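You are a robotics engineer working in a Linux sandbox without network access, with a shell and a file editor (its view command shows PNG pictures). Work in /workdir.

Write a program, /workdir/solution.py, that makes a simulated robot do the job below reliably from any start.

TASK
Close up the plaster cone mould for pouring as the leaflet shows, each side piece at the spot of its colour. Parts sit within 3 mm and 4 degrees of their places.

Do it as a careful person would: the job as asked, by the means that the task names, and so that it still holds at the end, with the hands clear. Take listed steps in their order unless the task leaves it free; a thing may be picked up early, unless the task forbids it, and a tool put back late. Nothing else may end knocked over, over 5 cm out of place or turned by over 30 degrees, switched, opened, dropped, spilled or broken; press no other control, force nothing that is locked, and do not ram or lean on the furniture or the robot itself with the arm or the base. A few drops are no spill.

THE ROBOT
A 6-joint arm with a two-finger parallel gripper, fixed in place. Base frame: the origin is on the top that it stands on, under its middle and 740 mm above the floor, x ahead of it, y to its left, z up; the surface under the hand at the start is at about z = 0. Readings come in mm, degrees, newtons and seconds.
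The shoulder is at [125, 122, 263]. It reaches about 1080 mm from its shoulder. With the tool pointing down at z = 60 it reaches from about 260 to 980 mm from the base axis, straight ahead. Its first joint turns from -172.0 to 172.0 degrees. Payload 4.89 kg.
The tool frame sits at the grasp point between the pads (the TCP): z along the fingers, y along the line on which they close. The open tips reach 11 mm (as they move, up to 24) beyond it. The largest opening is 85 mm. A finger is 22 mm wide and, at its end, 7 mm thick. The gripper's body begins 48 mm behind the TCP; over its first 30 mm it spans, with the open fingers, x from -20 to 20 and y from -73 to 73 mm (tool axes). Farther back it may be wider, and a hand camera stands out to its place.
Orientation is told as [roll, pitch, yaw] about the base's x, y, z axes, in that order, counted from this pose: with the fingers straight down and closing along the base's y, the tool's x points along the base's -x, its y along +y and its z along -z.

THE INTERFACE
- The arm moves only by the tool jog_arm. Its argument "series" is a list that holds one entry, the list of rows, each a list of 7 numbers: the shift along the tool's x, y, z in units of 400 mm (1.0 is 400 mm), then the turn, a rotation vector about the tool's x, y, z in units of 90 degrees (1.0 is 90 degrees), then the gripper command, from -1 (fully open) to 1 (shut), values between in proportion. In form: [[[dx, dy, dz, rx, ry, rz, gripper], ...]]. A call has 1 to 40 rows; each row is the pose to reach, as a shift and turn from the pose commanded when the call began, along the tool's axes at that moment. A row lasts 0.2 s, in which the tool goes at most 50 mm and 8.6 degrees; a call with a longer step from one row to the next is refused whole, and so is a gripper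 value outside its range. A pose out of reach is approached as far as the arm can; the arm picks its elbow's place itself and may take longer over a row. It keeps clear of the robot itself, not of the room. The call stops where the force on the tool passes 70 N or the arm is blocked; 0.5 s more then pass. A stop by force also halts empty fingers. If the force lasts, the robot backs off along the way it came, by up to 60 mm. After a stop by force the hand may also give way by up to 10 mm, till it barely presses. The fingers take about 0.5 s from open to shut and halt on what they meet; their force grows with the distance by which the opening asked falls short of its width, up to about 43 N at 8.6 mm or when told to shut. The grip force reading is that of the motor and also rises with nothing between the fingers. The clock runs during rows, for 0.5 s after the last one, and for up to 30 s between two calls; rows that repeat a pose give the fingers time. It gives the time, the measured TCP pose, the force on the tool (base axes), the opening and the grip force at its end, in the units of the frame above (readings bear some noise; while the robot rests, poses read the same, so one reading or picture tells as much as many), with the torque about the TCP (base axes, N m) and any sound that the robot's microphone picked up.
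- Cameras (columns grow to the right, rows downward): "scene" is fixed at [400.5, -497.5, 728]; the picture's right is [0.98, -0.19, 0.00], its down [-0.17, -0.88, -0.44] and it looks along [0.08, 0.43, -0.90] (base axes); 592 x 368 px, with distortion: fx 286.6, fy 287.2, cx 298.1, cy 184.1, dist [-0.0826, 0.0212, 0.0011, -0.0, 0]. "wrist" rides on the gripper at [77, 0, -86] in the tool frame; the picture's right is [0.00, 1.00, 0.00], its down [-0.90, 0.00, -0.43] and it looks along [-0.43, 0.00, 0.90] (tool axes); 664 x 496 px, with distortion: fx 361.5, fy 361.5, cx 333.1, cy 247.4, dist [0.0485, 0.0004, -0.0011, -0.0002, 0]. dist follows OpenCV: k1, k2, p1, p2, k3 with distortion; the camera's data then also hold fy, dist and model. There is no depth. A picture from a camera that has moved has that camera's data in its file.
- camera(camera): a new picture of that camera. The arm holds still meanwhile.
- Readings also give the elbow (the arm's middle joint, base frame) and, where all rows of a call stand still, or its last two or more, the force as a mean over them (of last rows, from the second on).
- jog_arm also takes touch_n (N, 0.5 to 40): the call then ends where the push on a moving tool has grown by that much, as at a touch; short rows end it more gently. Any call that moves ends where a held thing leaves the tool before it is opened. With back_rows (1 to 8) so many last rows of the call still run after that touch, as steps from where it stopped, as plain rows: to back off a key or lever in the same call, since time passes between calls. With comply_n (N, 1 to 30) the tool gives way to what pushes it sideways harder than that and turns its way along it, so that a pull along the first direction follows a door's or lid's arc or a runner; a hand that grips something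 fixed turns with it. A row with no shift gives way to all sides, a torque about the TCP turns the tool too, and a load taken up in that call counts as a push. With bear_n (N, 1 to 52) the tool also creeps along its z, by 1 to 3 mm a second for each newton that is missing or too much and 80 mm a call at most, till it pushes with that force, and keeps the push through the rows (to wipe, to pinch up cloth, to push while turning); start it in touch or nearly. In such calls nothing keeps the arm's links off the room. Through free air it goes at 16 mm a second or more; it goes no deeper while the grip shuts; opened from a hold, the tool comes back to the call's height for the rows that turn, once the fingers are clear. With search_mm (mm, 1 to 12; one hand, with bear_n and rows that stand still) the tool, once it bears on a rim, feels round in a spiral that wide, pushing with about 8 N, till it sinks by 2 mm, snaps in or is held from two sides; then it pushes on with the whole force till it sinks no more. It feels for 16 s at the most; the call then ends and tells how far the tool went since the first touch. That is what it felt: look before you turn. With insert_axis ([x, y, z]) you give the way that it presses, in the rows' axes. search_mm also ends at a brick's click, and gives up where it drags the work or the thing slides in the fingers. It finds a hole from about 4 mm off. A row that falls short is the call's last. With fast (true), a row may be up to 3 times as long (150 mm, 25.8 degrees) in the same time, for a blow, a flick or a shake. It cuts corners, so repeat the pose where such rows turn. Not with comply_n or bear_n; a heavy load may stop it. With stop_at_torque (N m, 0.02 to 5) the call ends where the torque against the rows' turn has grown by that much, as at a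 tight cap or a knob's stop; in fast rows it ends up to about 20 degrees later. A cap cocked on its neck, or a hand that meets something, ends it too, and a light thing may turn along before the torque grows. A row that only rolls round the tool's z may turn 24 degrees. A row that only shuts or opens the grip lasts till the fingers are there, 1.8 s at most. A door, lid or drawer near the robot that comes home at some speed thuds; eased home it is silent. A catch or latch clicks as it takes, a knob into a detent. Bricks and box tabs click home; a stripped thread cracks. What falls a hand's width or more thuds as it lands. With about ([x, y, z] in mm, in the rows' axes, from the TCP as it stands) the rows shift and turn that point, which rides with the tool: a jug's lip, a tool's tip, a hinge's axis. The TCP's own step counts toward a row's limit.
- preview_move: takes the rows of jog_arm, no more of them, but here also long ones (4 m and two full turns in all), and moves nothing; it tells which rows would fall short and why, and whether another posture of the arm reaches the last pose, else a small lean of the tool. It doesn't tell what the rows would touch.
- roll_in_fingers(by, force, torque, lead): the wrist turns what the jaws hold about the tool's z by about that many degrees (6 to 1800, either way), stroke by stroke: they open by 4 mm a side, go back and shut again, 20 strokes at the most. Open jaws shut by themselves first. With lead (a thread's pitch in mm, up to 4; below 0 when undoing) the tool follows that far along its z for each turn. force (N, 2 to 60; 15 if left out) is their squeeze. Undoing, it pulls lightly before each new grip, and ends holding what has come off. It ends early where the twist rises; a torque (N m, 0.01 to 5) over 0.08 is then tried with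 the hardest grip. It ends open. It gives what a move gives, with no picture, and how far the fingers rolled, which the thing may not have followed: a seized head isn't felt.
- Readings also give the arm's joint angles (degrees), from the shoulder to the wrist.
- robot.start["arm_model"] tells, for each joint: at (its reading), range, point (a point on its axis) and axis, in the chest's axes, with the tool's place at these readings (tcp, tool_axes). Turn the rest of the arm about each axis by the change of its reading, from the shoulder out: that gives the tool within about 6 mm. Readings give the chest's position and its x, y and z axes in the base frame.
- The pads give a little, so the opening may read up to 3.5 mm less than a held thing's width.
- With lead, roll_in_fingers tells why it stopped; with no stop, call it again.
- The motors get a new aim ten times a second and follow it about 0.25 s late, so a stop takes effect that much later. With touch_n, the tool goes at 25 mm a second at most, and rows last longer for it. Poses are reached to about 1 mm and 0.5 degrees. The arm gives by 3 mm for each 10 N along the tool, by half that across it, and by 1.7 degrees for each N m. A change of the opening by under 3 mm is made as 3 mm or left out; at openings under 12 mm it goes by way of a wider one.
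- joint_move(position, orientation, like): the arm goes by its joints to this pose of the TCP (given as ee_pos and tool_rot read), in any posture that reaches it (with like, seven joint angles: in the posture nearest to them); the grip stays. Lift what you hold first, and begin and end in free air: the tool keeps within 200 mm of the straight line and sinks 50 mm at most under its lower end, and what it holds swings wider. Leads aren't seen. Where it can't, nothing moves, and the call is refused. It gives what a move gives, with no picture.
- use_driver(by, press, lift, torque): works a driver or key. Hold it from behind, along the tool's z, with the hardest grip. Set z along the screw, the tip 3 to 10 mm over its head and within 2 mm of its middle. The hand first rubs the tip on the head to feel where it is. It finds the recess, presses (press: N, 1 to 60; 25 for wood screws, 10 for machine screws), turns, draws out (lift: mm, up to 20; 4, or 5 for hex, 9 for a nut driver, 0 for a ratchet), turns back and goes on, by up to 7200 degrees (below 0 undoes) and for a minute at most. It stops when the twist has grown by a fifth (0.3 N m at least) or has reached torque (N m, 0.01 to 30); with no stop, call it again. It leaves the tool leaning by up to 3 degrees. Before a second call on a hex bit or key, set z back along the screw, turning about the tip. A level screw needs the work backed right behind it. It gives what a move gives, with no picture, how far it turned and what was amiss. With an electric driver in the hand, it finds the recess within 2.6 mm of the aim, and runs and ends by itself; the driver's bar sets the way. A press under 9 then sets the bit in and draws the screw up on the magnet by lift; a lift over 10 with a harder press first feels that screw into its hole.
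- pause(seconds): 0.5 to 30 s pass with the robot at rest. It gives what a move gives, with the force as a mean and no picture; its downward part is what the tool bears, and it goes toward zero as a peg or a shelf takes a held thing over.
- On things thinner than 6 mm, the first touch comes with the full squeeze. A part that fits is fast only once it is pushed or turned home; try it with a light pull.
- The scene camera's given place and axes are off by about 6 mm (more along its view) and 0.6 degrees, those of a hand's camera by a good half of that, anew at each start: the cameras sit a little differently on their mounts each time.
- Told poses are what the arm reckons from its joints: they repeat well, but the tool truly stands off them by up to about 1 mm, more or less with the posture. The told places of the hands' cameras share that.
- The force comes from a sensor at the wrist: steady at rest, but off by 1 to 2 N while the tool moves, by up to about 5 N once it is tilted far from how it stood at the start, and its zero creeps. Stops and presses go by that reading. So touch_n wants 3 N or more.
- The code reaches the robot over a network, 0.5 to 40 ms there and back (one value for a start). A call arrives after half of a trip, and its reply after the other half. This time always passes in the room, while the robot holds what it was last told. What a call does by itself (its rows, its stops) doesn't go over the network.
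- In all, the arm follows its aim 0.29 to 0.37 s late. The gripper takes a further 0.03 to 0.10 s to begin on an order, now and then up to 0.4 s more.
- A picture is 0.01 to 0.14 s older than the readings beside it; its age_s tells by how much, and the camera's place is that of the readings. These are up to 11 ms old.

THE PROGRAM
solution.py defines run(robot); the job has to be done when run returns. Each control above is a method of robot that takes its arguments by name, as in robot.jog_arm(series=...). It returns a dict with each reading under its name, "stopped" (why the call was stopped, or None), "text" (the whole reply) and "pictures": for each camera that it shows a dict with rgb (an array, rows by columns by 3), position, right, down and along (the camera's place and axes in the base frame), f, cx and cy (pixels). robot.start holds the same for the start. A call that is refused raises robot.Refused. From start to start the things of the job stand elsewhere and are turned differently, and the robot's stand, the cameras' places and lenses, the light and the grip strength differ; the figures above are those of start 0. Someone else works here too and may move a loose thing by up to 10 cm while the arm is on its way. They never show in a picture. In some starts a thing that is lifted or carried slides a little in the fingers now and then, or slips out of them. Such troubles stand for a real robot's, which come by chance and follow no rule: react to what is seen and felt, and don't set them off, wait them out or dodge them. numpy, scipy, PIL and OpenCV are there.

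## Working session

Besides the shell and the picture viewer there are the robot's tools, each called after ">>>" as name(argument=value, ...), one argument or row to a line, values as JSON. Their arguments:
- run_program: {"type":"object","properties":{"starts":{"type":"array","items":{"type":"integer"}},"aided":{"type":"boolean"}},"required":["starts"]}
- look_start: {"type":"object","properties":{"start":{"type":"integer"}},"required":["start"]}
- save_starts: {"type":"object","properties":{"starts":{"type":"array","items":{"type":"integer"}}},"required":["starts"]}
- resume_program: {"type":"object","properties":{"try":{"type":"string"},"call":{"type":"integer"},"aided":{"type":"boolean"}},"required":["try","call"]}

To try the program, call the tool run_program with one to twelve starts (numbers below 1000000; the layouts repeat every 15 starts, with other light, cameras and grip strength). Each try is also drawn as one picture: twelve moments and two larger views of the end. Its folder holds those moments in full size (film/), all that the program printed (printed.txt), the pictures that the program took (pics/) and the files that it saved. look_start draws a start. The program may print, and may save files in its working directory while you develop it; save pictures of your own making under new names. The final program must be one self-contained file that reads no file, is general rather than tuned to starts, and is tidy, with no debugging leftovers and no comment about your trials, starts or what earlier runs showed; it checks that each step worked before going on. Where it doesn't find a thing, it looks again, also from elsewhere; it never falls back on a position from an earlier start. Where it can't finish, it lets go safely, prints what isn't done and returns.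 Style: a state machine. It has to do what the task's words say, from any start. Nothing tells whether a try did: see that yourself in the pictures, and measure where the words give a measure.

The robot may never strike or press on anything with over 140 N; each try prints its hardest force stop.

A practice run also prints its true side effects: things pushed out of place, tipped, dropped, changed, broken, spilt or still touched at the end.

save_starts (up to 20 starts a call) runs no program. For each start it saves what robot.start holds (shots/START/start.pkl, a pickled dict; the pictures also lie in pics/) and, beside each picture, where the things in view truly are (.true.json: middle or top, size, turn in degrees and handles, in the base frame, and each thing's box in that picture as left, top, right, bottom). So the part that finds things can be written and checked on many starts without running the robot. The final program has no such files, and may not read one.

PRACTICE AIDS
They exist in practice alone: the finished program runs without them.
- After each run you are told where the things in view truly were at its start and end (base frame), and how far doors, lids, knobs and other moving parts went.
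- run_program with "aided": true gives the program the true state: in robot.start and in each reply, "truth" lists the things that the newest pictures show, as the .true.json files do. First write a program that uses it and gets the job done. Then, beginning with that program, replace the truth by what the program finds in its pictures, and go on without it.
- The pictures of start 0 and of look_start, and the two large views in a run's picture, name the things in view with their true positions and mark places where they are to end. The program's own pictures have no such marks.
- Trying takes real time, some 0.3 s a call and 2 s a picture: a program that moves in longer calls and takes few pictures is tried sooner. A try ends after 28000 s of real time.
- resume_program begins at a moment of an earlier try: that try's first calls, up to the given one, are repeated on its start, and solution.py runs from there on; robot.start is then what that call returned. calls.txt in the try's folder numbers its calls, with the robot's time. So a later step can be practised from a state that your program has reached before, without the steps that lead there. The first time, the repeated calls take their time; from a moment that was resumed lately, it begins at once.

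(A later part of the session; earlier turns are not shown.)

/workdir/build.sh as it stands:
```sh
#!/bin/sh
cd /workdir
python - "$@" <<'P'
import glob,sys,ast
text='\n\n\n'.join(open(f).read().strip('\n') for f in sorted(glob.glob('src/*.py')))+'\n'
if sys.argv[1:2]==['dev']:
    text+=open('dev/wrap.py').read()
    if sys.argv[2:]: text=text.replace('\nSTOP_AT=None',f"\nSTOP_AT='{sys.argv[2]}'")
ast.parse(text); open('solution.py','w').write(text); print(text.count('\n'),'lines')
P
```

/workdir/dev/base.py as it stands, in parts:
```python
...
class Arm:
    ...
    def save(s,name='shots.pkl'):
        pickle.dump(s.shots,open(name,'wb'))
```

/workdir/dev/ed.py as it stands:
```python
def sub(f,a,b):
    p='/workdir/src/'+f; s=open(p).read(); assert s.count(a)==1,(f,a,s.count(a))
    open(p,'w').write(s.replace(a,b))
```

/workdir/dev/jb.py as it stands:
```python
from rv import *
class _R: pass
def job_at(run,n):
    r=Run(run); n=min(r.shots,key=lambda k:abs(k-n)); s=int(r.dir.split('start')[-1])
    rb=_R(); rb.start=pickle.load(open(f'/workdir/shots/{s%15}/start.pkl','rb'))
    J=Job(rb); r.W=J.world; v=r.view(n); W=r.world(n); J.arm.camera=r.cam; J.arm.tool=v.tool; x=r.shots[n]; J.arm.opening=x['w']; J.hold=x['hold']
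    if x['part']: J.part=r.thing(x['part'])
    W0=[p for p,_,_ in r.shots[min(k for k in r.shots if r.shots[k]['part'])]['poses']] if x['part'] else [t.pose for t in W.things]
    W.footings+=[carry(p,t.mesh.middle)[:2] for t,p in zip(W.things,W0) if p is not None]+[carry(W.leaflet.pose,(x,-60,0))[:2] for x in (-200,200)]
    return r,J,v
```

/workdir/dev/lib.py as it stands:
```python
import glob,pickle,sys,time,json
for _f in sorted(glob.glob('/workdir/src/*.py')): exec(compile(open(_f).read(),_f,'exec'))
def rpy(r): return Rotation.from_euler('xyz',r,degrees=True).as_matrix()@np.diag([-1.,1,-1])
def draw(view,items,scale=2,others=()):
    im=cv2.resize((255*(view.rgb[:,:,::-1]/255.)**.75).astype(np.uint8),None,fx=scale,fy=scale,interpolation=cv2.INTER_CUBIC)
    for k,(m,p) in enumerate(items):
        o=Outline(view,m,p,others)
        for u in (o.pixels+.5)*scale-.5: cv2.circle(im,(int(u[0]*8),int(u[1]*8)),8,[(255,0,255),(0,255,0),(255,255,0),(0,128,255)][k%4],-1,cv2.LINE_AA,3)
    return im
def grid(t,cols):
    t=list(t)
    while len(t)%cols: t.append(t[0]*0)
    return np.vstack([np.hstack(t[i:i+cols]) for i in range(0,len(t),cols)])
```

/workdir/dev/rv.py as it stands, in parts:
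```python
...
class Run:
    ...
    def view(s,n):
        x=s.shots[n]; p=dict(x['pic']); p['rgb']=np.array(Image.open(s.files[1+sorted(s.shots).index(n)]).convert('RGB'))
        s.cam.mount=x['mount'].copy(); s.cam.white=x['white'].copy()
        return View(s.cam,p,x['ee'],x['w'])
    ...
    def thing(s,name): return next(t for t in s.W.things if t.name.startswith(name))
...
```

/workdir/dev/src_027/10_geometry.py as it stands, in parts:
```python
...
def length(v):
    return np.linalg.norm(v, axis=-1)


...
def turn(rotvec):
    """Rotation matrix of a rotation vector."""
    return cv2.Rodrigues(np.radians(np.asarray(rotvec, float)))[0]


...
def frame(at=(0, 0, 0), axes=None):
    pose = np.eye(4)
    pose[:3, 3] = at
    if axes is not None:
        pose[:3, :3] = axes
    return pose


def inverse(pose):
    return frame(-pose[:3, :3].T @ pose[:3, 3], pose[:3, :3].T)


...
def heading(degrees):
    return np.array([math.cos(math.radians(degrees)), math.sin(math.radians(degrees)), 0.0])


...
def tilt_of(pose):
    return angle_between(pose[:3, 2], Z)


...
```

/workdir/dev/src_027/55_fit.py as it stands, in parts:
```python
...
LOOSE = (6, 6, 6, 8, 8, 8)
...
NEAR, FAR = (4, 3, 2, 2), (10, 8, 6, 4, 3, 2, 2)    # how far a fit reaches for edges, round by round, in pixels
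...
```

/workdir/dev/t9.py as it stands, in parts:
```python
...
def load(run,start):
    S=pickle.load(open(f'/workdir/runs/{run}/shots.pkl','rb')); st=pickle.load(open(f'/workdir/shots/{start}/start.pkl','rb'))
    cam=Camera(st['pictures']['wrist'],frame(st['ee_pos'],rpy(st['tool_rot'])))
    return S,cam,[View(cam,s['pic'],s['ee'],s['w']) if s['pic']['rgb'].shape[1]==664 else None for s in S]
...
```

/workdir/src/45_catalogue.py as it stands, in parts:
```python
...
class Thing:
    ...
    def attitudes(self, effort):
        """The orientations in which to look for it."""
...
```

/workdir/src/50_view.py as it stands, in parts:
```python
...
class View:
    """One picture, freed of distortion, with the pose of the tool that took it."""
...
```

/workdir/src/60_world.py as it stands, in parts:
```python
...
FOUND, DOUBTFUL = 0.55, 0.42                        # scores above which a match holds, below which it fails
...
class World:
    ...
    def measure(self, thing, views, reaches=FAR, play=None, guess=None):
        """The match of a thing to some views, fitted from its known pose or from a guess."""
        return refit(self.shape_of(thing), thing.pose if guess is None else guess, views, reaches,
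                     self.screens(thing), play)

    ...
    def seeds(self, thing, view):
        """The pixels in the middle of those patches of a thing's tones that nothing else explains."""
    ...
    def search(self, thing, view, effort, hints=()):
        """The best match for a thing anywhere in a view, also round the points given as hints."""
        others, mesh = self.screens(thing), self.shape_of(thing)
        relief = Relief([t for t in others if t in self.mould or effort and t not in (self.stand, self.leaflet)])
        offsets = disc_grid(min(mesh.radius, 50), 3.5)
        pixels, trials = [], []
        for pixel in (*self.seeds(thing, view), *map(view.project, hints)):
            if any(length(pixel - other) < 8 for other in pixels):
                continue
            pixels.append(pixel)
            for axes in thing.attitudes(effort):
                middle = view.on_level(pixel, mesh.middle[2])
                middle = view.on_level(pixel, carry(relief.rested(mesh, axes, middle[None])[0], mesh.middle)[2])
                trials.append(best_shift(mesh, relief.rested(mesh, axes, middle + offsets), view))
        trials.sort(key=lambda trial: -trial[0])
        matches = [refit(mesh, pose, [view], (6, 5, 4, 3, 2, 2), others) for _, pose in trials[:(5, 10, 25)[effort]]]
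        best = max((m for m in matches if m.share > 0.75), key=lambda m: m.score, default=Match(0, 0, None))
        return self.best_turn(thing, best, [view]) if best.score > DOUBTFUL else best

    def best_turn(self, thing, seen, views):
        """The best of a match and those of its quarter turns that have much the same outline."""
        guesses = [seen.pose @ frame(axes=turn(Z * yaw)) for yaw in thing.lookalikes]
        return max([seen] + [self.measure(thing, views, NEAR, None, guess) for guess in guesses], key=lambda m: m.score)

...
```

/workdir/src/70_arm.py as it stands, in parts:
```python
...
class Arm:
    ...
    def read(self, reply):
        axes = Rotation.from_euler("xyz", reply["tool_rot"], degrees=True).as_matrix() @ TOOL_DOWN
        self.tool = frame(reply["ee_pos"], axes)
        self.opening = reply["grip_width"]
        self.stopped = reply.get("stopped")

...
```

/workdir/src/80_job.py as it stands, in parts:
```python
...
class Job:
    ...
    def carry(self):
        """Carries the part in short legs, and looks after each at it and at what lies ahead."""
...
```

>>> run_program(
  starts=[213,214,215,216,217,218,219,220],
  aided=true,
)

```text
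start 213: the program ran to its end; ended at 774 s after 544 calls; force stops 0; side effects: none; picture: runs/030_start213/film.png
truly, at the start (base frame, mm): mould foot middle [284.0, 296.0, 18.0], turned -84.0 degrees; mould tip insert middle [416.0, 544.0, 12.0], turned 46.0 degrees; red spotted mould piece middle [319.0, 124.0, 48.0], turned -137.0 degrees; blue spotted mould piece middle [310.0, 505.0, 48.0], turned -27.0 degrees; yellow spotted mould piece middle [194.0, 570.0, 48.0], turned -92.0 degrees; green spotted mould piece middle [450.0, 242.0, 48.0], turned 16.0 degrees; mould hoop middle [256.0, -19.0, 9.0], turned 155.0 degrees; mould cover middle [255.0, 760.0, 18.0], turned -51.0 degrees; pouring funnel middle [440.0, 462.0, 31.0], turned -173.0 degrees; leaflet middle [-20.0, 434.0, 133.0], turned 96.0 degrees
truly, at the end (base frame, mm): mould foot middle [284.0, 296.0, 18.0], turned -84.0 degrees; red spotted mould piece middle [306.0, 276.0, 76.0], turned -84.0 degrees; blue spotted mould piece middle [302.0, 324.0, 76.0], turned -84.0 degrees; yellow spotted mould piece middle [256.0, 319.0, 76.0], turned -84.0 degrees; green spotted mould piece middle [261.0, 271.0, 76.0], turned -84.0 degrees; mould hoop middle [285.0, 296.0, 87.0], turned -85.0 degrees; mould cover middle [285.0, 296.0, 135.0], turned -79.0 degrees; pouring funnel middle [285.0, 296.0, 158.0], turned 180.0 degrees
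probe: yellow piece
carry: the yellow piece has left the hand
probe: hoop
carry: the hoop has left the hand
The mould is closed.

start 214: the program did not end by itself; ended at 423 s after 236 calls; force stops 0; side effects: none; picture: runs/030_start214/film.png
truly, at the start (base frame, mm): mould foot middle [455.0, -359.0, 18.0], turned 4.0 degrees; mould tip insert middle [366.0, -508.0, 12.0], turned 97.0 degrees; red spotted mould piece middle [238.0, -258.0, 48.0], turned 56.0 degrees; blue spotted mould piece middle [658.0, -312.0, 48.0], turned -86.0 degrees; yellow spotted mould piece middle [570.0, -203.0, 48.0], turned -91.0 degrees; green spotted mould piece middle [290.0, -424.0, 48.0], turned -149.0 degrees; mould hoop middle [74.0, -414.0, 9.0], turned 68.0 degrees; mould cover middle [826.0, -319.0, 18.0], turned 139.0 degrees; pouring funnel middle [732.0, -136.0, 31.0], turned 9.0 degrees; leaflet middle [438.0, -44.0, 133.0], turned 6.0 degrees; plaster cone cast middle [870.0, -10.0, 49.0], turned 0.0 degrees; drilled block middle [770.0, -435.0, 16.0], turned 0.0 degrees
truly, at the end (base frame, mm): mould foot middle [455.0, -359.0, 18.0], turned 4.0 degrees; mould tip insert middle [455.0, -358.0, 32.0], turned 121.0 degrees; red spotted mould piece middle [476.0, -338.0, 76.0], turned 4.0 degrees; blue spotted mould piece middle [429.0, -340.0, 76.0], turned 4.0 degrees; yellow spotted mould piece middle [335.0, -388.0, 53.0], turned 32.0 degrees; green spotted mould piece middle [290.0, -424.0, 48.0], turned -148.0 degrees; mould hoop middle [74.0, -414.0, 9.0], turned 68.0 degrees; mould cover middle [826.0, -319.0, 18.0], turned 139.0 degrees; pouring funnel middle [732.0, -136.0, 31.0], turned 9.0 degrees; leaflet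 middle [506.0, -35.0, 133.0], turned 6.0 degrees
pick: the tip insert is not where it was
probe: yellow piece
carry: the yellow piece has left the hand
pick: the yellow piece is not where it was

start 215: the program ran to its end; ended at 982 s after 691 calls; force stops 0; side effects: none; picture: runs/030_start215/film.png
truly, at the start (base frame, mm): mould foot middle [454.0, -380.0, 18.0], turned -64.0 degrees; mould tip insert middle [482.0, -204.0, 12.0], turned -106.0 degrees; red spotted mould piece middle [256.0, -241.0, 48.0], turned -60.0 degrees; blue spotted mould piece middle [620.0, -340.0, 48.0], turned 157.0 degrees; yellow spotted mould piece middle [653.0, -248.0, 48.0], turned -129.0 degrees; green spotted mould piece middle [259.0, -448.0, 48.0], turned 166.0 degrees; mould hoop middle [115.0, -341.0, 9.0], turned -67.0 degrees; mould cover middle [661.0, -455.0, 18.0], turned -16.0 degrees; pouring funnel middle [901.0, -343.0, 31.0], turned 22.0 degrees
truly, at the end (base frame, mm): mould foot middle [454.0, -380.0, 18.0], turned -64.0 degrees; red spotted mould piece middle [481.0, -392.0, 76.0], turned -63.0 degrees; blue spotted mould piece middle [460.0, -348.0, 76.0], turned -63.0 degrees; yellow spotted mould piece middle [419.0, -368.0, 76.0], turned -64.0 degrees; green spotted mould piece middle [441.0, -412.0, 76.0], turned -64.0 degrees; mould hoop middle [454.0, -380.0, 87.0], turned -63.0 degrees; mould cover middle [454.0, -380.0, 135.0], turned -27.0 degrees; pouring funnel middle [454.0, -379.0, 158.0], turned 2.0 degrees
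probe: red piece
carry: the red piece has left the hand
carry: the red piece has left the hand
carry: the hoop has slid in the fingers
carry: stopped in row 5: the held thing left the tool; the commanded pose is now the measured one
carry: stopped in row 5: the held thing left the tool; the commanded pose is now the measured one
probe: funnel
carry: the funnel has left the hand
The mould is closed.

start 216: the program ran to its end; ended at 643 s after 509 calls; force stops 0; side effects: none; picture: runs/030_start216/film.png
truly, at the start (base frame, mm): mould foot middle [555.0, -29.0, 18.0], turned 57.0 degrees; mould tip insert middle [641.0, 171.0, 12.0], turned -93.0 degrees; red spotted mould piece middle [343.0, -91.0, 48.0], turned 130.0 degrees; blue spotted mould piece middle [734.0, 96.0, 48.0], turned 2.0 degrees; yellow spotted mould piece middle [616.0, 247.0, 48.0], turned 77.0 degrees; green spotted mould piece middle [465.0, -192.0, 48.0], turned 22.0 degrees; mould hoop middle [297.0, -267.0, 9.0], turned 29.0 degrees; mould cover middle [803.0, 412.0, 18.0], turned 97.0 degrees; pouring funnel middle [906.0, 196.0, 31.0], turned 19.0 degrees; leaflet middle [412.0, 328.0, 133.0], turned 46.0 degrees
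truly, at the end (base frame, mm): mould foot middle [555.0, -29.0, 18.0], turned 57.0 degrees; red spotted mould piece middle [551.0, 0.0, 76.0], turned 57.0 degrees; blue spotted mould piece middle [523.0, -40.0, 76.0], turned 57.0 degrees; yellow spotted mould piece middle [562.0, -65.0, 76.0], turned 57.0 degrees; green spotted mould piece middle [589.0, -25.0, 76.0], turned 56.0 degrees; mould hoop middle [554.0, -30.0, 87.0], turned 56.0 degrees; mould cover middle [554.0, -29.0, 135.0], turned 51.0 degrees; pouring funnel middle [554.0, -30.0, 158.0], turned 0.0 degrees
probe: tip insert
carry: the tip insert is not gripped well
carry: the green piece has left the hand
probe: hoop
carry: the hoop has left the hand
The mould is closed.

start 217: the program ran to its end; ended at 634 s after 497 calls; force stops 0; side effects: none; picture: runs/030_start217/film.png
truly, at the start (base frame, mm): mould foot middle [486.0, -350.0, 18.0], turned -84.0 degrees; mould tip insert middle [436.0, -213.0, 12.0], turned -155.0 degrees; red spotted mould piece middle [337.0, -186.0, 48.0], turned 118.0 degrees; blue spotted mould piece middle [690.0, -232.0, 48.0], turned -136.0 degrees; yellow spotted mould piece middle [549.0, -179.0, 48.0], turned 29.0 degrees; green spotted mould piece middle [314.0, -443.0, 48.0], turned 59.0 degrees; mould hoop middle [185.0, -270.0, 9.0], turned 70.0 degrees; mould cover middle [802.0, -273.0, 18.0], turned -112.0 degrees; pouring funnel middle [665.0, -368.0, 31.0], turned 64.0 degrees
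truly, at the end (base frame, mm): mould foot middle [486.0, -350.0, 18.0], turned -84.0 degrees; red spotted mould piece middle [507.0, -370.0, 76.0], turned -84.0 degrees; yellow spotted mould piece middle [457.0, -327.0, 76.0], turned -84.0 degrees; green spotted mould piece middle [462.0, -375.0, 76.0], turned -84.0 degrees; mould hoop middle [485.0, -350.0, 87.0], turned 96.0 degrees; mould cover middle [485.0, -349.0, 135.0], turned -132.0 degrees; pouring funnel middle [485.0, -349.0, 158.0], turned -81.0 degrees; leaflet middle [496.0, 2.0, 133.0], turned -1.0 degrees
probe: red piece
carry: the red piece is not gripped well
probe: funnel
carry: the funnel has left the hand
carry: there is no way for the funnel
The mould is closed.

start 218: the program ran to its end; ended at 745 s after 529 calls; force stops 1, the hardest at 70 N; side effects: none; picture: runs/030_start218/film.png
truly, at the start (base frame, mm): mould foot middle [428.0, -369.0, 18.0], turned -4.0 degrees; mould tip insert middle [282.0, -430.0, 12.0], turned 127.0 degrees; red spotted mould piece middle [202.0, -233.0, 48.0], turned -156.0 degrees; blue spotted mould piece middle [591.0, -384.0, 48.0], turned -70.0 degrees; yellow spotted mould piece middle [536.0, -200.0, 48.0], turned 36.0 degrees; green spotted mould piece middle [207.0, -471.0, 48.0], turned 58.0 degrees; mould hoop middle [67.0, -419.0, 9.0], turned 93.0 degrees; mould cover middle [743.0, -301.0, 18.0], turned 66.0 degrees; pouring funnel middle [752.0, -512.0, 31.0], turned 58.0 degrees; leaflet middle [467.0, -34.0, 133.0], turned -6.0 degrees; plaster cone cast middle [820.0, -10.0, 49.0], turned 0.0 degrees; drilled block middle [720.0, -435.0, 16.0], turned 0.0 degrees
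truly, at the end (base frame, mm): mould foot middle [428.0, -369.0, 18.0], turned -4.0 degrees; red spotted mould piece middle [452.0, -352.0, 76.0], turned -4.0 degrees; blue spotted mould piece middle [404.0, -347.0, 76.0], turned -5.0 degrees; yellow spotted mould piece middle [400.0, -393.0, 76.0], turned -5.0 degrees; green spotted mould piece middle [449.0, -397.0, 76.0], turned -4.0 degrees; mould hoop middle [428.0, -369.0, 87.0], turned 175.0 degrees; mould cover middle [429.0, -369.0, 135.0], turned 43.0 degrees; pouring funnel middle [429.0, -369.0, 158.0], turned 49.0 degrees; leaflet middle [467.0, -32.0, 133.0], turned -6.0 degrees
carry: the red piece has slid in the fingers
carry: stopped in row 6: the held thing left the tool; the commanded pose is now the measured one
probe: green piece
carry: the green piece has left the hand
probe: hoop
carry: the hoop has left the hand
The mould is closed.

start 219: the program ran to its end; ended at 857 s after 586 calls; force stops 0; side effects: none; picture: runs/030_start219/film.png
truly, at the start (base frame, mm): mould foot middle [524.0, -239.0, 18.0], turned -100.0 degrees; mould tip insert middle [461.0, -456.0, 12.0], turned -119.0 degrees; red spotted mould piece middle [307.0, -326.0, 48.0], turned -108.0 degrees; blue spotted mould piece middle [573.0, -389.0, 48.0], turned -77.0 degrees; yellow spotted mould piece middle [676.0, -322.0, 48.0], turned 160.0 degrees; green spotted mould piece middle [386.0, -436.0, 48.0], turned 160.0 degrees; mould hoop middle [141.0, -330.0, 9.0], turned 64.0 degrees; mould cover middle [900.0, -158.0, 18.0], turned -83.0 degrees; pouring funnel middle [606.0, -483.0, 31.0], turned 124.0 degrees; leaflet middle [450.0, 4.0, 133.0], turned 0.0 degrees; plaster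 cone cast middle [870.0, 40.0, 49.0], turned 0.0 degrees
truly, at the end (base frame, mm): mould foot middle [524.0, -239.0, 18.0], turned -100.0 degrees; red spotted mould piece middle [539.0, -265.0, 76.0], turned -100.0 degrees; blue spotted mould piece middle [548.0, -218.0, 76.0], turned -100.0 degrees; yellow spotted mould piece middle [502.0, -210.0, 76.0], turned -99.0 degrees; green spotted mould piece middle [494.0, -257.0, 76.0], turned -100.0 degrees; mould hoop middle [524.0, -239.0, 87.0], turned 80.0 degrees; mould cover middle [524.0, -239.0, 135.0], turned -106.0 degrees; pouring funnel middle [524.0, -239.0, 158.0], turned 131.0 degrees; leaflet middle [450.0, 5.0, 133.0], turned 0.0 degrees
probe: yellow piece
carry: the yellow piece has left the hand
pick: there is no clear way
pick: there is no clear way
pick: there is no clear way
pick: there is no clear way
probe: funnel
carry: the funnel has left the hand
The mould is closed.

start 220: the program ran to its end; ended at 965 s after 678 calls; force stops 0; side effects: none; picture: runs/030_start220/film.png
truly, at the start (base frame, mm): mould foot middle [510.0, -300.0, 18.0], turned 74.0 degrees; mould tip insert middle [551.0, -492.0, 12.0], turned -29.0 degrees; red spotted mould piece middle [343.0, -276.0, 48.0], turned 37.0 degrees; blue spotted mould piece middle [659.0, -460.0, 48.0], turned -124.0 degrees; yellow spotted mould piece middle [669.0, -221.0, 48.0], turned -121.0 degrees; green spotted mould piece middle [465.0, -451.0, 48.0], turned -11.0 degrees; mould hoop middle [101.0, -331.0, 9.0], turned -62.0 degrees; mould cover middle [889.0, -231.0, 18.0], turned 66.0 degrees; pouring funnel middle [856.0, -406.0, 31.0], turned 82.0 degrees; leaflet middle [463.0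, -54.0, 133.0], turned 5.0 degrees
truly, at the end (base frame, mm): mould foot middle [510.0, -300.0, 18.0], turned 74.0 degrees; red spotted mould piece middle [498.0, -274.0, 76.0], turned 74.0 degrees; blue spotted mould piece middle [483.0, -319.0, 76.0], turned 73.0 degrees; yellow spotted mould piece middle [527.0, -332.0, 76.0], turned 74.0 degrees; green spotted mould piece middle [540.0, -286.0, 76.0], turned 74.0 degrees; mould hoop middle [509.0, -301.0, 87.0], turned 74.0 degrees; mould cover middle [510.0, -300.0, 135.0], turned 47.0 degrees; pouring funnel middle [509.0, -300.0, 158.0], turned 66.0 degrees; leaflet middle [463.0, -51.0, 133.0], turned 5.0 degrees
carry: the red piece has slid in the fingers
probe: yellow piece
carry: the yellow piece has left the hand
pick: there is no clear way
pick: there is no clear way
pick: there is no clear way
pick: there is no clear way
pick: there is no clear way
probe: hoop
carry: the hoop has left the hand
The mould is closed.
```

```bash
cd /workdir/runs/030_start214 && ls && tail -50 log.txt | cut -c1-230; cat printed.txt | tail; tail -5 calls.txt | cut -c1-300
```

```text
calls.txt
film
film.png
log.txt
pics
printed.txt
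solution.py
[189   299s]    look_at [ 571.3 -203.7   47.6] (340,) [-36. 508. 252.  -5.  -2. -16.]
[189   299s]    review: yellow piece [ 570.3 -203.3   47.6] yaw -90.7 tilt 0.0 true [570.0, -203.0, 48.0] -91.0 0 True
[189   299s]    measure yellow piece n1 0.79 sh 1.00 moved [ 0. -0. -0.]  true [570.0, -203.0, 48.0] -91.0 0
[189   299s] PLAN yellow piece cpu 53
[189   299s]    move foot yellow piece [ 570.3 -203.3   47.6] yaw -90.7 tilt 0.0 true [570.0, -203.0, 48.0] -91.0 0 pick [-36. 531.  64.  -0.   0. 100.] put [-61. 519.  92.   0.  -0. -20.] open 54 cost 0
[189   299s] PICK yellow piece cpu 54
[191   304s]    measure yellow piece n1 0.83 sh 1.00 moved [-0.1 -0.3 -0.2]  true [570.0, -203.0, 48.0] -91.0 0
[193   305s]    measure yellow piece n1 0.82 sh 1.00 moved [-0.  -0.3  0.1]  true [570.0, -203.0, 48.0] -91.0 0
[197   310s]    watch 0.88 sh 0.72 w 35.8 hold [-0.1  0.7 -0.2] [ 0.1 -0.2 -0.1] low 0.0 at [ 570.9 -204.1   47.7]  true [571.0, -204.0, 48.0] -91.0 0 Fz 0.2
[197   310s] CARRY yellow piece cpu 54
[199   311s]    watch 0.87 sh 0.72 w 35.8 hold [-0.2  0.7 -0. ] [ 0.2 -0.1 -0. ] low 12.6 at [ 564.7 -210.3   60.4]  true [565.0, -210.0, 61.0] -91.0 0 Fz -2.6
[201   313s]    watch 0.89 sh 0.72 w 35.8 hold [-0.1  0.6 -0.3] [ 0.2 -0.2  0. ] low 13.4 at [ 521.  -224.6   61.2]  true [521.0, -224.0, 61.0] -75.0 0 Fz -2.2
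[203   315s]    watch 0.84 sh 0.72 w 35.8 hold [-0.1  0.7 -0.2] [ 0.2 -0.2 -0.1] low 13.1 at [ 454.8 -224.2   60.9]  true [455.0, -224.0, 61.0] -52.0 0 Fz -2.1
[205   317s]    watch 0.83 sh 0.72 w 35.8 hold [-0.   0.6 -0.3] [ 0.2 -0.2  0. ] low 12.5 at [ 390.3 -226.3   60.1]  true [390.0, -226.0, 60.0] -38.0 0 Fz -1.9
[207   319s]    watch 0.79 sh 0.72 w 35.8 hold [-0.1  0.7 -0.2] [ 0.2 -0.2 -0.1] low 13.3 at [ 327.7 -257.5   61. ]  true [327.0, -257.0, 61.0] -26.0 0 Fz -2.3
[209   320s]    watch 0.81 sh 0.72 w 35.8 hold [ 0.   0.6 -0.2] [ 0.2 -0.3  0.1] low 12.4 at [ 317.2 -323.2   60.1]  true [317.0, -323.0, 60.0] -14.0 0 Fz -2.1
[210   322s]    PROBE drop yellow piece [ 350.5 -374.8   80.6] foot [ 455.4 -358.5   18. ]
[213   325s]    watch 0.13/0.15/0.15/0.14/0.18/0.15/0.15/0.13 sh 0.56 w 0.0 hold [ 0.   0.6 -0.2] [ 0.2 -0.3  0.1] low 45.4 at [ 349.7 -379.6   93.5]  true [339.0, -385.0, 56.0] 34.0 12 Fz 30.9
[213   325s]   HALT in carry : the yellow piece has left the hand
[213   325s] RECOVER yellow piece cpu 56
[213   325s]    let go, off [-79.6   8.8  17.3] [-1.4 -0.1 -4.2]
[215   329s] INSPECT yellow piece cpu 56
[217   331s]    look_at [ 349.7 -379.6   93.5] (380,) [-70. 416. 334.  -5.  -1. -10.]
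[217   331s]    search yellow piece e0 0.56 [ 323.4 -391.2   47.6] tilt 0  true [335.0, -388.0, 53.0] 32.0 16
[219   338s]    look_at [ 455.5 -358.4   76.5] (280,) [-46. 509. 212.   1.  -7.  73.]
[221   343s]    look_at [ 455.5 -358.4   76.5] (280,) [-68. 473. 211.   1.   8. -88.]
[221   343s]    measure foot n2 0.79 sh 1.00 moved [-0.  -0.2  0.5]  true [455.0, -359.0, 18.0] 4.0 0
[221   343s]    measure blue piece n2 0.82 sh 1.00 moved [ 0.1  0.1 -0.1] off [ 0.3  0.5 -0.2] [0.2 0.1 0.2]  true [429.0, -340.0, 76.0] 4.0 0
[221   343s]    measure red piece n2 0.83 sh 0.96 moved [ 0.1  0.1 -0. ] off [-0.3  0.5 -0. ] [ 0.2 -0.  -0. ]  true [476.0, -338.0, 76.0] 4.0 0
[221   343s]    measure tip insert n2 0.67 sh 0.44 moved [-0.1  0.2 -0. ] off [-0.   0.5  0. ] [-0.  0. 15.]  true [455.0, -358.0, 32.0] 121.0 0
[221   343s] CHOOSE yellow piece cpu 61
[221   343s] LOCATE yellow piece cpu 61
[223   346s]    look_at [ 323.4 -391.2   47.6] (340,) [-73. 426. 251.  -5.  -2. -13.]
[223   346s]    measure yellow piece n1 0.45 sh 0.93 moved [ 1.1 -0.7 -0. ]  true [335.0, -388.0, 53.0] 32.0 16
[223   346s] PLAN yellow piece cpu 62
[223   346s]    move robot's stand yellow piece [ 323.4 -391.2   47.6] yaw 24.5 tilt 0.0 true [335.0, -388.0, 53.0] 32.0 16 pick [-73. 454.  43.  -0.   0.  77.] put [-75. 351.  43.   0.   0.  79.] open 63 cost 10
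[223   346s] PICK yellow piece cpu 63
[225   352s]    measure yellow piece n1 0.44 sh 1.00 moved [-0.  -0.4 -0. ]  true [335.0, -388.0, 53.0] 32.0 16
[227   353s]    measure yellow piece n1 0.38 sh 1.00 moved [-0.7 -0.3 -0. ]  true [335.0, -388.0, 53.0] 32.0 16
[227   353s]   HALT in pick : the yellow piece is not where it was
[227   353s] RECOVER yellow piece cpu 64
[229   356s] INSPECT yellow piece cpu 64
[231   359s]    look_at [ 323.4 -391.6   47.5] (380,) [-74. 411. 288.  -5.  -1. -14.]
[231   359s]    search yellow piece e0 0.50 [ 323.8 -391.5   47.6] tilt 0  true [335.0, -388.0, 53.0] 32.0 16
[231   359s]    search yellow piece e1 0.46 [ 436.7 -399.2   57.7] tilt 87  true [335.0, -388.0, 53.0] 32.0 16
[233   393s]    look_at [ 323.4 -391.6   47.5] (380,) [ -77.  457.  289.    3.   -5. -117.]
[233   393s]    search yellow piece e0 0.40 [ 322.3 -388.9   47.6] tilt 0  true [335.0, -388.0, 53.0] 32.0 16
[236   422s]    look_at [ 323.4 -391.6   47.5] (380,) [-68. 466. 288.  -0.   6.  92.]
[236   422s]    search yellow piece e0 0.48 [ 323.1 -391.    47.6] tilt 0  true [335.0, -388.0, 53.0] 32.0 16
[236   422s]    search yellow piece e1 0.43 [ 333.7 -392.7   92.6] tilt 103  true [335.0, -388.0, 53.0] 32.0 16
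pick: the tip insert is not where it was
probe: yellow piece
carry: the yellow piece has left the hand
pick: the yellow piece is not where it was
232 392.8 s jog_arm
233 392.9 s camera
234 420.3 s jog_arm
235 422.5 s jog_arm
236 422.6 s camera
```

```bash
cd /workdir && cat src/55_fit.py; free -m; cd dev; cat > t42.py <<'E'
from jb import *
import resource
r,J,v=job_at('030_start214',236); part=r.thing('yellow piece'); W=J.world
for e in (0,1,2):
    t=time.process_time(); m=W.search(part,v,e,[part.place]); print(e,len(list(part.attitudes(e))),len(list(W.seeds(part,v))),round(m.score,2),carry(m.pose,part.mesh.middle),tilt_of(m.pose),time.process_time()-t,resource.getrusage(0).ru_maxrss/1e3,flush=True)
E
timeout 550 python t42.py; python rv.py 030_start214 217 223 231 236
```

```text
# ---------------------------------------------------------------- fitting shapes to pictures

ON_TABLE = (30, 30, 0.6, 0.15, 0.15, 30)            # how free a pose is: mm along, degrees about x, y, z
LOOSE = (6, 6, 6, 8, 8, 8)
STEADY = (2, 2, 0.5, 0.1, 0.1, 1)
SETTLED = (1.5, 1.5, 0.3, 0.5, 0.5, 2)
MOUNT_PLAY = (4, 4, 4, 0.5, 0.5, 0.5)
NEAR, FAR = (4, 3, 2, 2), (10, 8, 6, 4, 3, 2, 2)    # how far a fit reaches for edges, round by round, in pixels
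Match = collections.namedtuple("Match", "score share pose")


def fit(mesh, pose, views, play, reaches, others=(), calibrate=False):
    """Moves a mesh from pose till its edges lie on those in the views, and returns the new pose.
    With calibrate, the camera's mount is fitted along with it."""
    camera = views[0].camera
    stiffness = np.diag(1 / np.array(play + (MOUNT_PLAY if calibrate else (1e-4,) * 6)) ** 2)
    off_mount = inverse(camera.told_mount) @ camera.mount
    moved = np.r_[np.zeros(6), off_mount[:3, 3], rotvec_of(off_mount)] * calibrate
    for reach in reaches:
        pivot = carry(pose, mesh.middle)
        rows, offsets, weights = [], [], []
        for view in views:
            outline = Outline(view, mesh, pose, others)
            if len(outline.edges) < 5:
                continue
            offset, strength = view.edges_across(outline.pixels, outline.normals, reach)
            local = carry(inverse(view.pose), outline.points)
            across = outline.normals * camera.focal / local[:, 2:]
            pull = np.c_[across, -(across * local[:, :2]).sum(axis=1) / local[:, 2]]
            pull_base = pull @ view.pose[:3, :3].T
            rows.append(np.c_[pull_base, np.radians(np.cross(outline.points - pivot, pull_base)),
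                              -pull, -np.radians(np.cross(local, pull))])
            offsets.append(offset)
            weights.append(outline.weights[:, None] / 4 * strength ** 2 / (strength ** 2 + 8 ** 2))
        if not rows:
            break
        rows, offsets, weights = map(np.vstack, (rows, offsets, weights))
        step = np.zeros(12)
        for width in np.geomspace(0.6, 0.2, 8) * reach:
            errors = offsets - (rows @ step)[:, None]
            trust = weights / (1 + (errors / width) ** 2) ** 2
            chosen = trust.argmax(axis=1)[:, None]
            trust, target = (np.take_along_axis(a, chosen, 1)[:, 0] for a in (trust, offsets))
            step = np.linalg.solve(rows.T @ (rows * trust[:, None]) + stiffness,
                                   rows.T @ (trust * target) - stiffness @ moved)
        moved += step
        pose = frame(pivot + step[:3], turn(step[3:6])) @ frame(-pivot) @ pose
        if calibrate:
            camera.mount = camera.mount @ frame(step[6:9], turn(step[9:]))
    return pose


def match(mesh, pose, view, others=()):
    """Scores a pose by the part of its expected edges that the view does show, less where a colour
    is amiss. share tells how much of the mesh is in sight."""
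    outline = Outline(view, mesh, pose, others)
    if len(outline.edges) < 10:
        return Match(0.0, 0.0, pose)
    offset, strength = view.edges_across(outline.pixels, outline.normals, 2)
    found = (strength ** 2 / (strength ** 2 + 4 ** 2) * (np.abs(offset) < 1)).max(axis=1)
    points, tones = mesh.visible_patches(carry(inverse(pose), view.eye))
    shown = view.shows(carry(pose, points), others)
    points, tones = carry(pose, points[shown]), tones[shown]
    fits = view.tones[(tones, *view.index(points))]
    colours = [fits[tones == tone].mean() for tone in set(tones) - set(NEUTRAL_TONES) if (tones == tone).sum() > 12]
    unseen = 0.85 if set(mesh.face_tones) - set(NEUTRAL_TONES) else 1.0
    colouring = min(1.0, 0.3 + 2 * np.mean(colours)) if colours else unseen
    return Match(np.average(found, weights=outline.weights) * colouring, outline.share, pose)


def stands_on_table(pose):
    return tilt_of(pose) < 2.5 and abs(pose[2, 3]) < 4


def levelled(mesh, pose):
    """The nearest pose upright on the table."""
    axes = rotation_onto(pose[:3, 2], Z) @ pose[:3, :3]
    return frame((carry(pose, mesh.middle) - axes @ mesh.middle) * (1, 1, 0), axes)


def unspun(pose):
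    """The pose of a round thing, spun about its own z till its x lies level."""
    z = pose[:3, 2]
    x = unit(np.cross(Z, z)) if 3 < tilt_of(pose) < 177 else pose[:3, 0]
    return frame(pose[:3, 3], np.array([x, np.cross(z, x), z]).T)


def refit(mesh, pose, views, reaches, others=(), play=None):
    """Fits a thing to some views and scores it by all of them. Unless its play is given, a thing
    that stands on the table is held to it."""
    if not views:
        return Match(0.0, 0.0, pose)
    if play is None and stands_on_table(pose):
        pose, play = levelled(mesh, pose), ON_TABLE
    pose = fit(mesh, pose, views, play or LOOSE, reaches, others)
    scores, shares = np.array([match(mesh, pose, view, others)[:2] for view in views]).T
    return Match(scores @ shares / max(shares.sum(), 1e-9), shares.max(), pose)


def best_shift(mesh, poses, view):
    """Of poses that differ by small shifts alone, the one whose edges and tones the view bears
    out best, with its score."""
    pose = poses[len(poses) // 2]
    eye = carry(inverse(pose), view.eye)
    edges, weights = mesh.visible_edges(eye, 130)
    points = carry(pose, mesh.points[edges])
    along = view.project(points + mesh.tangents[edges] @ pose[:3, :3].T) - view.project(points)
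    ways = np.round(np.arctan2(along[:, 0], -along[:, 1]) / math.pi * EDGE_WAYS).astype(int) % EDGE_WAYS
    weights = weights * length(along)
    samples = [(points, ways, 2 * weights / weights.sum())]
    patches, tones = mesh.visible_patches(eye)
    for tone in set(tones):
        points = carry(pose, thinned(patches[tones == tone], 10))
        samples.append((points, np.full(len(points), EDGE_WAYS + tone), np.full(len(points), 0.05)))
    points, signs, weights = map(np.concatenate, zip(*samples))
    shifts = poses[:, None, :3, 3] - pose[:3, 3]
    scores = view.signs[(signs, *view.index(points + shifts))] @ weights / weights.sum()
    return scores.max(), poses[scores.argmax()]

               total        used        free      shared  buff/cache   available
Mem:            3984         353        3544          13         319        3631
Swap:              0           0           0Traceback (most recent call last):
  File "/workdir/dev/t42.py", line 3, in <module>
    r,J,v=job_at('030_start214',236); part=r.thing('yellow piece'); W=J.world
          ~~~~~~^^^^^^^^^^^^^^^^^^^^
  File "/workdir/dev/jb.py", line 4, in job_at
    r=Run(run); n=min(r.shots,key=lambda k:abs(k-n)); s=int(r.dir.split('start')[-1])
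  File "/workdir/dev/rv.py", line 8, in __init__
    D=pickle.load(open(s.dir+'/shots.pkl','rb')); s.shots=D['shots']; st=D['start']
                  ~~~~^^^^^^^^^^^^^^^^^^^^^^^^^
FileNotFoundError: [Errno 2] No such file or directory: '/workdir/runs/030_start214/shots.pkl'
Traceback (most recent call last):
  File "/workdir/dev/rv.py", line 32, in <module>
    r=Run(sys.argv[1]); plain='-p' in sys.argv; idx=[int(a) for a in sys.argv[2:] if a!='-p']
  File "/workdir/dev/rv.py", line 8, in __init__
    D=pickle.load(open(s.dir+'/shots.pkl','rb')); s.shots=D['shots']; st=D['start']
                  ~~~~^^^^^^^^^^^^^^^^^^^^^^^^^
FileNotFoundError: [Errno 2] No such file or directory: '/workdir/runs/030_start214/shots.pkl'
```

```bash
cd /workdir/runs && ls -la --time-style=full-iso 030_start214 030_start214/pics | cut -c24- | sed -n '1,12p;$p'; for d in 030_*; do echo $d $(stat -c '%y' $d/solution.py $d/log.txt $d/film.png | cut -c12-19) $(tail -1 $d/log.txt | cut -c1-60); done; ls 030_start214/pics | tail -4; cat 030_start214/pics/$(ls 030_start214/pics | grep json | tail -1) | head -50
```

```text
ent    4096 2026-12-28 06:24:29.218394221 +0000 .
ent    4096 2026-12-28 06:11:32.150361446 +0000 ..
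ent    4475 1970-01-01 00:00:00.000000000 +0000 calls.txt
ent    4096 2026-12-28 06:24:29.194394220 +0000 film
ent 1572226 1970-01-01 00:00:00.000000000 +0000 film.png
ent   22704 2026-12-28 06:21:16.858386108 +0000 log.txt
ent   12288 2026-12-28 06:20:37.980306725 +0000 pics
ent     146 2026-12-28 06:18:46.694379774 +0000 printed.txt
ent  102442 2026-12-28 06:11:32.157144732 +0000 solution.py

t 430956 1970-01-01 00:00:00.000000000 +0000 272_wrist.png
030_start213 06:11:20 06:28:36 00:00:00 [544 774s] END cpu 216
030_start214 06:11:32 06:21:16 00:00:00 [236 422s] search yellow piece e1 0.43 [ 333.7 -392.7
030_start215 06:11:19 06:31:00 00:00:00 [691 982s] END cpu 176
030_start216 06:11:19 06:25:10 00:00:00 [509 643s] END cpu 98
030_start217 06:11:32 06:24:37 00:00:00 [497 634s] END cpu 86
030_start218 06:11:32 06:26:43 00:00:00 [529 745s] END cpu 127
030_start219 06:11:18 06:27:50 00:00:00 [586 857s] END cpu 133
030_start220 06:11:28 06:30:09 00:00:00 [678 965s] END cpu 162
268_wrist.json
268_wrist.png
272_wrist.json
272_wrist.png
{"position": [446.6, -348.0, 403.8], "right": [0.3438, -0.939, -0.0053], "down": [-0.8821, -0.325, 0.3412], "along": [-0.322, -0.1126, -0.94], "f": 361.5, "cx": 333.1, "cy": 247.4, "fy": 361.5, "dist": [0.0485, 0.0004, -0.0011, -0.0002, 0], "model": "radial", "age_s": 0.049}
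```

```bash
cd /workdir/dev && python - <<'E'
from ed import sub
sub('60_world.py','''        """The best match for a thing anywhere in a view, also round the points given as hints."""''','''        """The best match for a thing in a view. It is sought round the hinted points and its seeds:
        the greater the effort, in the more attitudes and round the fewer of them."""''')
sub('60_world.py','''        pixels, trials = [], []
        for pixel in (*self.seeds(thing, view), *map(view.project, hints)):
            if any(length(pixel - other) < 8 for other in pixels):
                continue
''','''        pixels, trials, hinted = [], [], list(map(view.project, hints))
        for pixel in sorted((*self.seeds(thing, view), *hinted), key=lambda p: sum(length(p - h) for h in hinted)):
            if len(pixels) == (20, 5, 2)[effort] or any(length(pixel - p) < 8 + effort * mesh.radius / 5 for p in pixels):
                continue
''')
sub('60_world.py','''        return self.best_turn(thing, best, [view]) if best.score > DOUBTFUL else best
''','''        if best.score < DOUBTFUL - 0.1:
            return best
        best = self.best_turn(thing, best, [view])
        leaning = self.measure(thing, [view], FAR + FAR, LOOSE, best.pose) if hints and best.score < 0.7 else best
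        return leaning if leaning.score > best.score + 0.15 else best
''')
E
cd .. && ./build.sh dev && cd dev && cat > t42.py <<'E'
from jb import *
import resource,json,re
log=open('/workdir/runs/029_start214/log.txt').read()
n=int(re.search(r'\[ *(\d+) +\d+s\] CARRY yellow',log)[1])
r,J,v=job_at('029_start214',n); part=r.thing('yellow piece'); W=J.world; part.sure=False; part.place=np.array([349.7,-379.6,93.5]); part.pose=None
files=sorted(glob.glob('/workdir/runs/030_start214/pics/*_wrist.png'))
ims=[]
for f in [files[k] for k in (-10,-7,-3,-2,-1)]:
    p=json.load(open(f[:-3]+'json')); p['rgb']=np.array(Image.open(f).convert('RGB'))
    lens=frame(p['position'],np.array([p['right'],p['down'],p['along']]).T); tool=lens@inverse(r.cam.told_mount)
    v=View(r.cam,p,tool[:3,3],85.)
    for e in (0,1,2) if f==files[-1] else (0,):
        t=time.process_time(); m=W.search(part,v,e,[part.place]); print(f[-13:],e,len(list(part.attitudes(e))),len(list(W.seeds(part,v))),round(m.score,2),carry(m.pose,part.mesh.middle),tilt_of(m.pose),time.process_time()-t,resource.getrusage(0).ru_maxrss/1e3,flush=True)
    ims.append(p['rgb'])
Image.fromarray(np.hstack(ims[-3:])).save('img/z.png')
E
timeout 550 python t42.py
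```

```text
2014 lines
245_wrist.png 0 25 7 0.82 [ 339.2 -385.4   55. ] 11.990021069105161 1.0917986190000002 297.348
254_wrist.png 0 25 24 0.53 [ 322.1 -389.4   47.5] 0.0030164272403941945 2.6585029010000003 297.348
265_wrist.png 0 25 27 0.51 [ 324.1 -391.7   47.6] 0.0019122393217727665 3.2930438749999995 297.348Traceback (most recent call last):
  File "/workdir/dev/t42.py", line 13, in <module>
    t=time.process_time(); m=W.search(part,v,e,[part.place]); print(f[-13:],e,len(list(part.attitudes(e))),len(list(W.seeds(part,v))),round(m.score,2),carry(m.pose,part.mesh.middle),tilt_of(m.pose),time.process_time()-t,resource.getrusage(0).ru_maxrss/1e3,flush=True)
                                                                                                                                                       ~~~~~^^^^^^^^^^^^^^^^^^^^^^^^^
  File "/workdir/src/10_geometry.py", line 38, in carry
    return np.asarray(points, float) @ pose[:3, :3].T + pose[:3, 3]
                                       ~~~~^^^^^^^^
TypeError: 'NoneType' object is not subscriptable
```

```bash
cd /workdir/dev && python - <<'E'
from ed import sub
sub('60_world.py','''        leaning = self.measure(thing, [view], FAR + FAR, LOOSE, best.pose) if hints and best.score < 0.7 else best
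        return leaning if leaning.score > best.score + 0.15 else best
''','''        return self.best_lean(thing, best, view) if hints and best.score < 0.7 else best

    def best_lean(self, thing, seen, view):
        """A match, or a much better one in which the thing leans a little to some side."""
        top = frame(carry(seen.pose, thing.mesh.middle) + Z * thing.mesh.radius / 2)
        guesses = (top @ frame(axes=turn(heading(side) * 14)) @ inverse(top) @ seen.pose for side in range(0, 360, 45))
        leaning = max((self.measure(thing, [view], FAR, LOOSE, guess) for guess in guesses), key=lambda m: m.score)
        return leaning if leaning.score > seen.score + 0.15 and leaning.share > 0.75 else seen
''')
E
cd .. && ./build.sh dev && cd dev && sed -i 's/carry(m.pose,part.mesh.middle),tilt_of(m.pose)/m.pose is not None and (carry(m.pose,part.mesh.middle),tilt_of(m.pose))/' t42.py && timeout 550 python t42.py
```

```text
2020 lines
245_wrist.png 0 25 7 0.82 (array([ 339.2, -385.4,   55. ]), 11.995908021309196) 1.2757647300000001 297.568
254_wrist.png 0 25 24 0.77 (array([ 335. , -387.8,   53.2]), 16.194179545197173) 3.0992726169999996 297.568
265_wrist.png 0 25 27 0.88 (array([ 335.1, -388.7,   52.8]), 16.007232075639745) 3.689759963 297.568
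268_wrist.png 0 25 17 0 False 2.0493692479999996 297.568
272_wrist.png 0 25 25 0.73 (array([ 329.4, -391.9,   46.4]), 12.388860291525088) 3.4804975020000004 297.568
272_wrist.png 1 307 25 0.43 (array([ 333.5, -393.8,   92.3]), 102.90939853484089) 10.555093207999999 297.568
272_wrist.png 2 1657 25 0.83 (array([ 334.8, -389.1,   53.3]), 15.989155666545495) 22.766953815 439.344
```

View /workdir/dev/img/z.png

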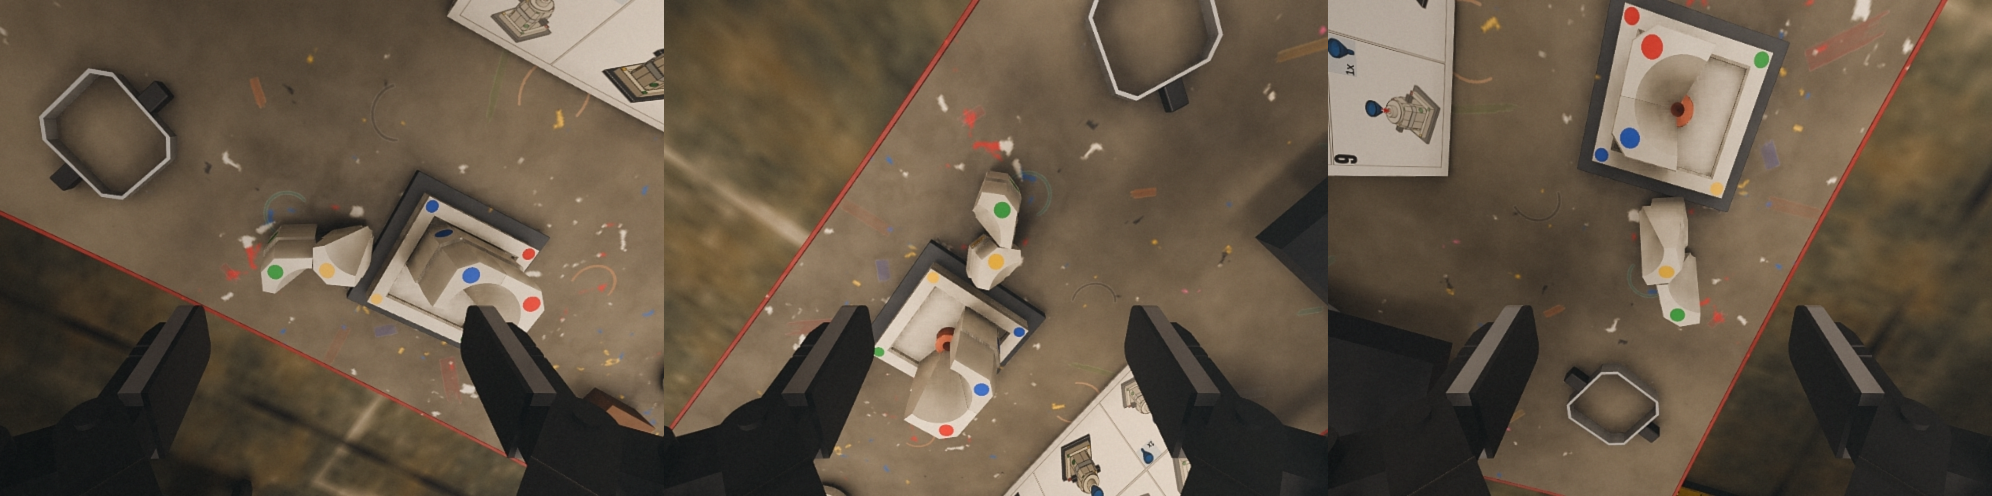

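```bash
cd /workdir/runs && grep -n -B3 -A1 'HALT in travel\|HALT in pick' 030_start219/log.txt | cut -c1-260 | head -30; echo; grep -n -B6 -A6 'stop:.*70' 030_start218/log.txt | grep -v 'touch' | cut -c1-260 | head -40
```

```text
221-[251   395s] PLAN yellow piece cpu 90
222-[251   395s]    move robot's stand yellow piece [ 386.7 -354.6   24.5] yaw -164.9 tilt 90.1 true [386.0, -355.0, 24.0] -165.0 90 pick [-56. 335. -51.  38. -14.  12.] put [-96. 388. -63. -34.  39.  43.] open 78 cost 10
223-[251   395s] PICK yellow piece cpu 92
224:[251   395s]   HALT in pick : there is no clear way
225-[251   395s] RECOVER yellow piece cpu 92
--
239-[265   424s] PLAN yellow piece cpu 93
240-[265   424s]    move robot's stand yellow piece [ 386.6 -354.7   24.4] yaw -164.8 tilt 89.9 true [386.0, -355.0, 24.0] -165.0 90 pick [-56. 333. -47.  38. -15.  12.] put [-96. 389. -60. -34.  39.  43.] open 78 cost 18
241-[265   424s] PICK yellow piece cpu 94
242:[265   424s]   HALT in pick : there is no clear way
243-[265   424s] RECOVER yellow piece cpu 94
--
257-[279   453s] PLAN yellow piece cpu 95
258-[279   453s]    move robot's stand yellow piece [ 386.6 -354.5   24.5] yaw -164.8 tilt 90.0 true [386.0, -355.0, 24.0] -165.0 90 pick [-56. 335. -51.  38. -14.  12.] put [-96. 388. -63. -34.  39.  43.] open 78 cost 10
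259-[279   453s] PICK yellow piece cpu 97
260:[279   453s]   HALT in pick : there is no clear way
261-[279   453s] RECOVER yellow piece cpu 97
--
276-[293   483s] PLAN yellow piece cpu 98
277-[293   483s]    move robot's stand yellow piece [ 386.6 -354.6   24.7] yaw -164.8 tilt 89.9 true [386.0, -355.0, 24.0] -165.0 90 pick [-56. 333. -47.  38. -15.  12.] put [-96. 389. -60. -34.  39.  43.] open 78 cost 18
278-[293   483s] PICK yellow piece cpu 100
279:[293   483s]   HALT in pick : there is no clear way
280-[293   483s] RECOVER yellow piece cpu 100

143-[163   253s] CARRY blue piece cpu 49
144-[165   254s]    watch 0.69 sh 0.81 w 36.0 hold [-0.4 -1.   0.6] [-0.7  0.2 -0.6] low 11.1 at [ 587.8 -379.9   59.1]  true [587.0, -379.0, 59.0] -69.0 1 Fz -1.9
145-[167   256s]    watch 0.69 sh 0.82 w 36.0 hold [-0.5 -1.1  0.8] [-0.8  0.2 -0.6] low 13.0 at [ 579.1 -321.7   60.8]  true [578.0, -321.0, 61.0] -55.0 0 Fz -2.6
146-[168   258s]    stop: stopped in row 6: the held thing left the tool; the commanded pose is  [ 535.3 -277.8  117.1] [ 0.4 -0.5  1.8]
147-[168   258s]   HALT in carry : stopped in row 6: the held thing left the tool; the commanded pose is now the measured one
148-[168   258s] RECOVER blue piece cpu 50
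149:[169   260s]    stop: stopped in row 2: the force on the tool passed its limit at 70 N (the  [ 539.8 -278.4  119. ] [0.9 0.2 0.7]
150-[170   261s]    stop: stopped in row 2: the force on the tool changed by as much as was aske [ 539.7 -278.5  119. ] [0.7 0.5 1.2]
151-[171   262s]    stop: stopped in row 2: the force on the tool changed by as much as was aske [ 539.6 -278.4  119. ] [0.4 0.3 1.2]
152-[171   262s]    let go, off [111.2  60.5   5. ] [  0.    0.2 -35.1]
153-[173   265s] INSPECT blue piece cpu 50
154-[175   266s]    look_at [ 536.8 -285.9   80.8] (380,) [-47. 499. 324.  -5.  -2. -27.]
155-[175   266s]    search blue piece e0 0.77 [ 555.9 -289.4   47.6] tilt 0  true [556.0, -290.0, 48.0] -79.0 0
```

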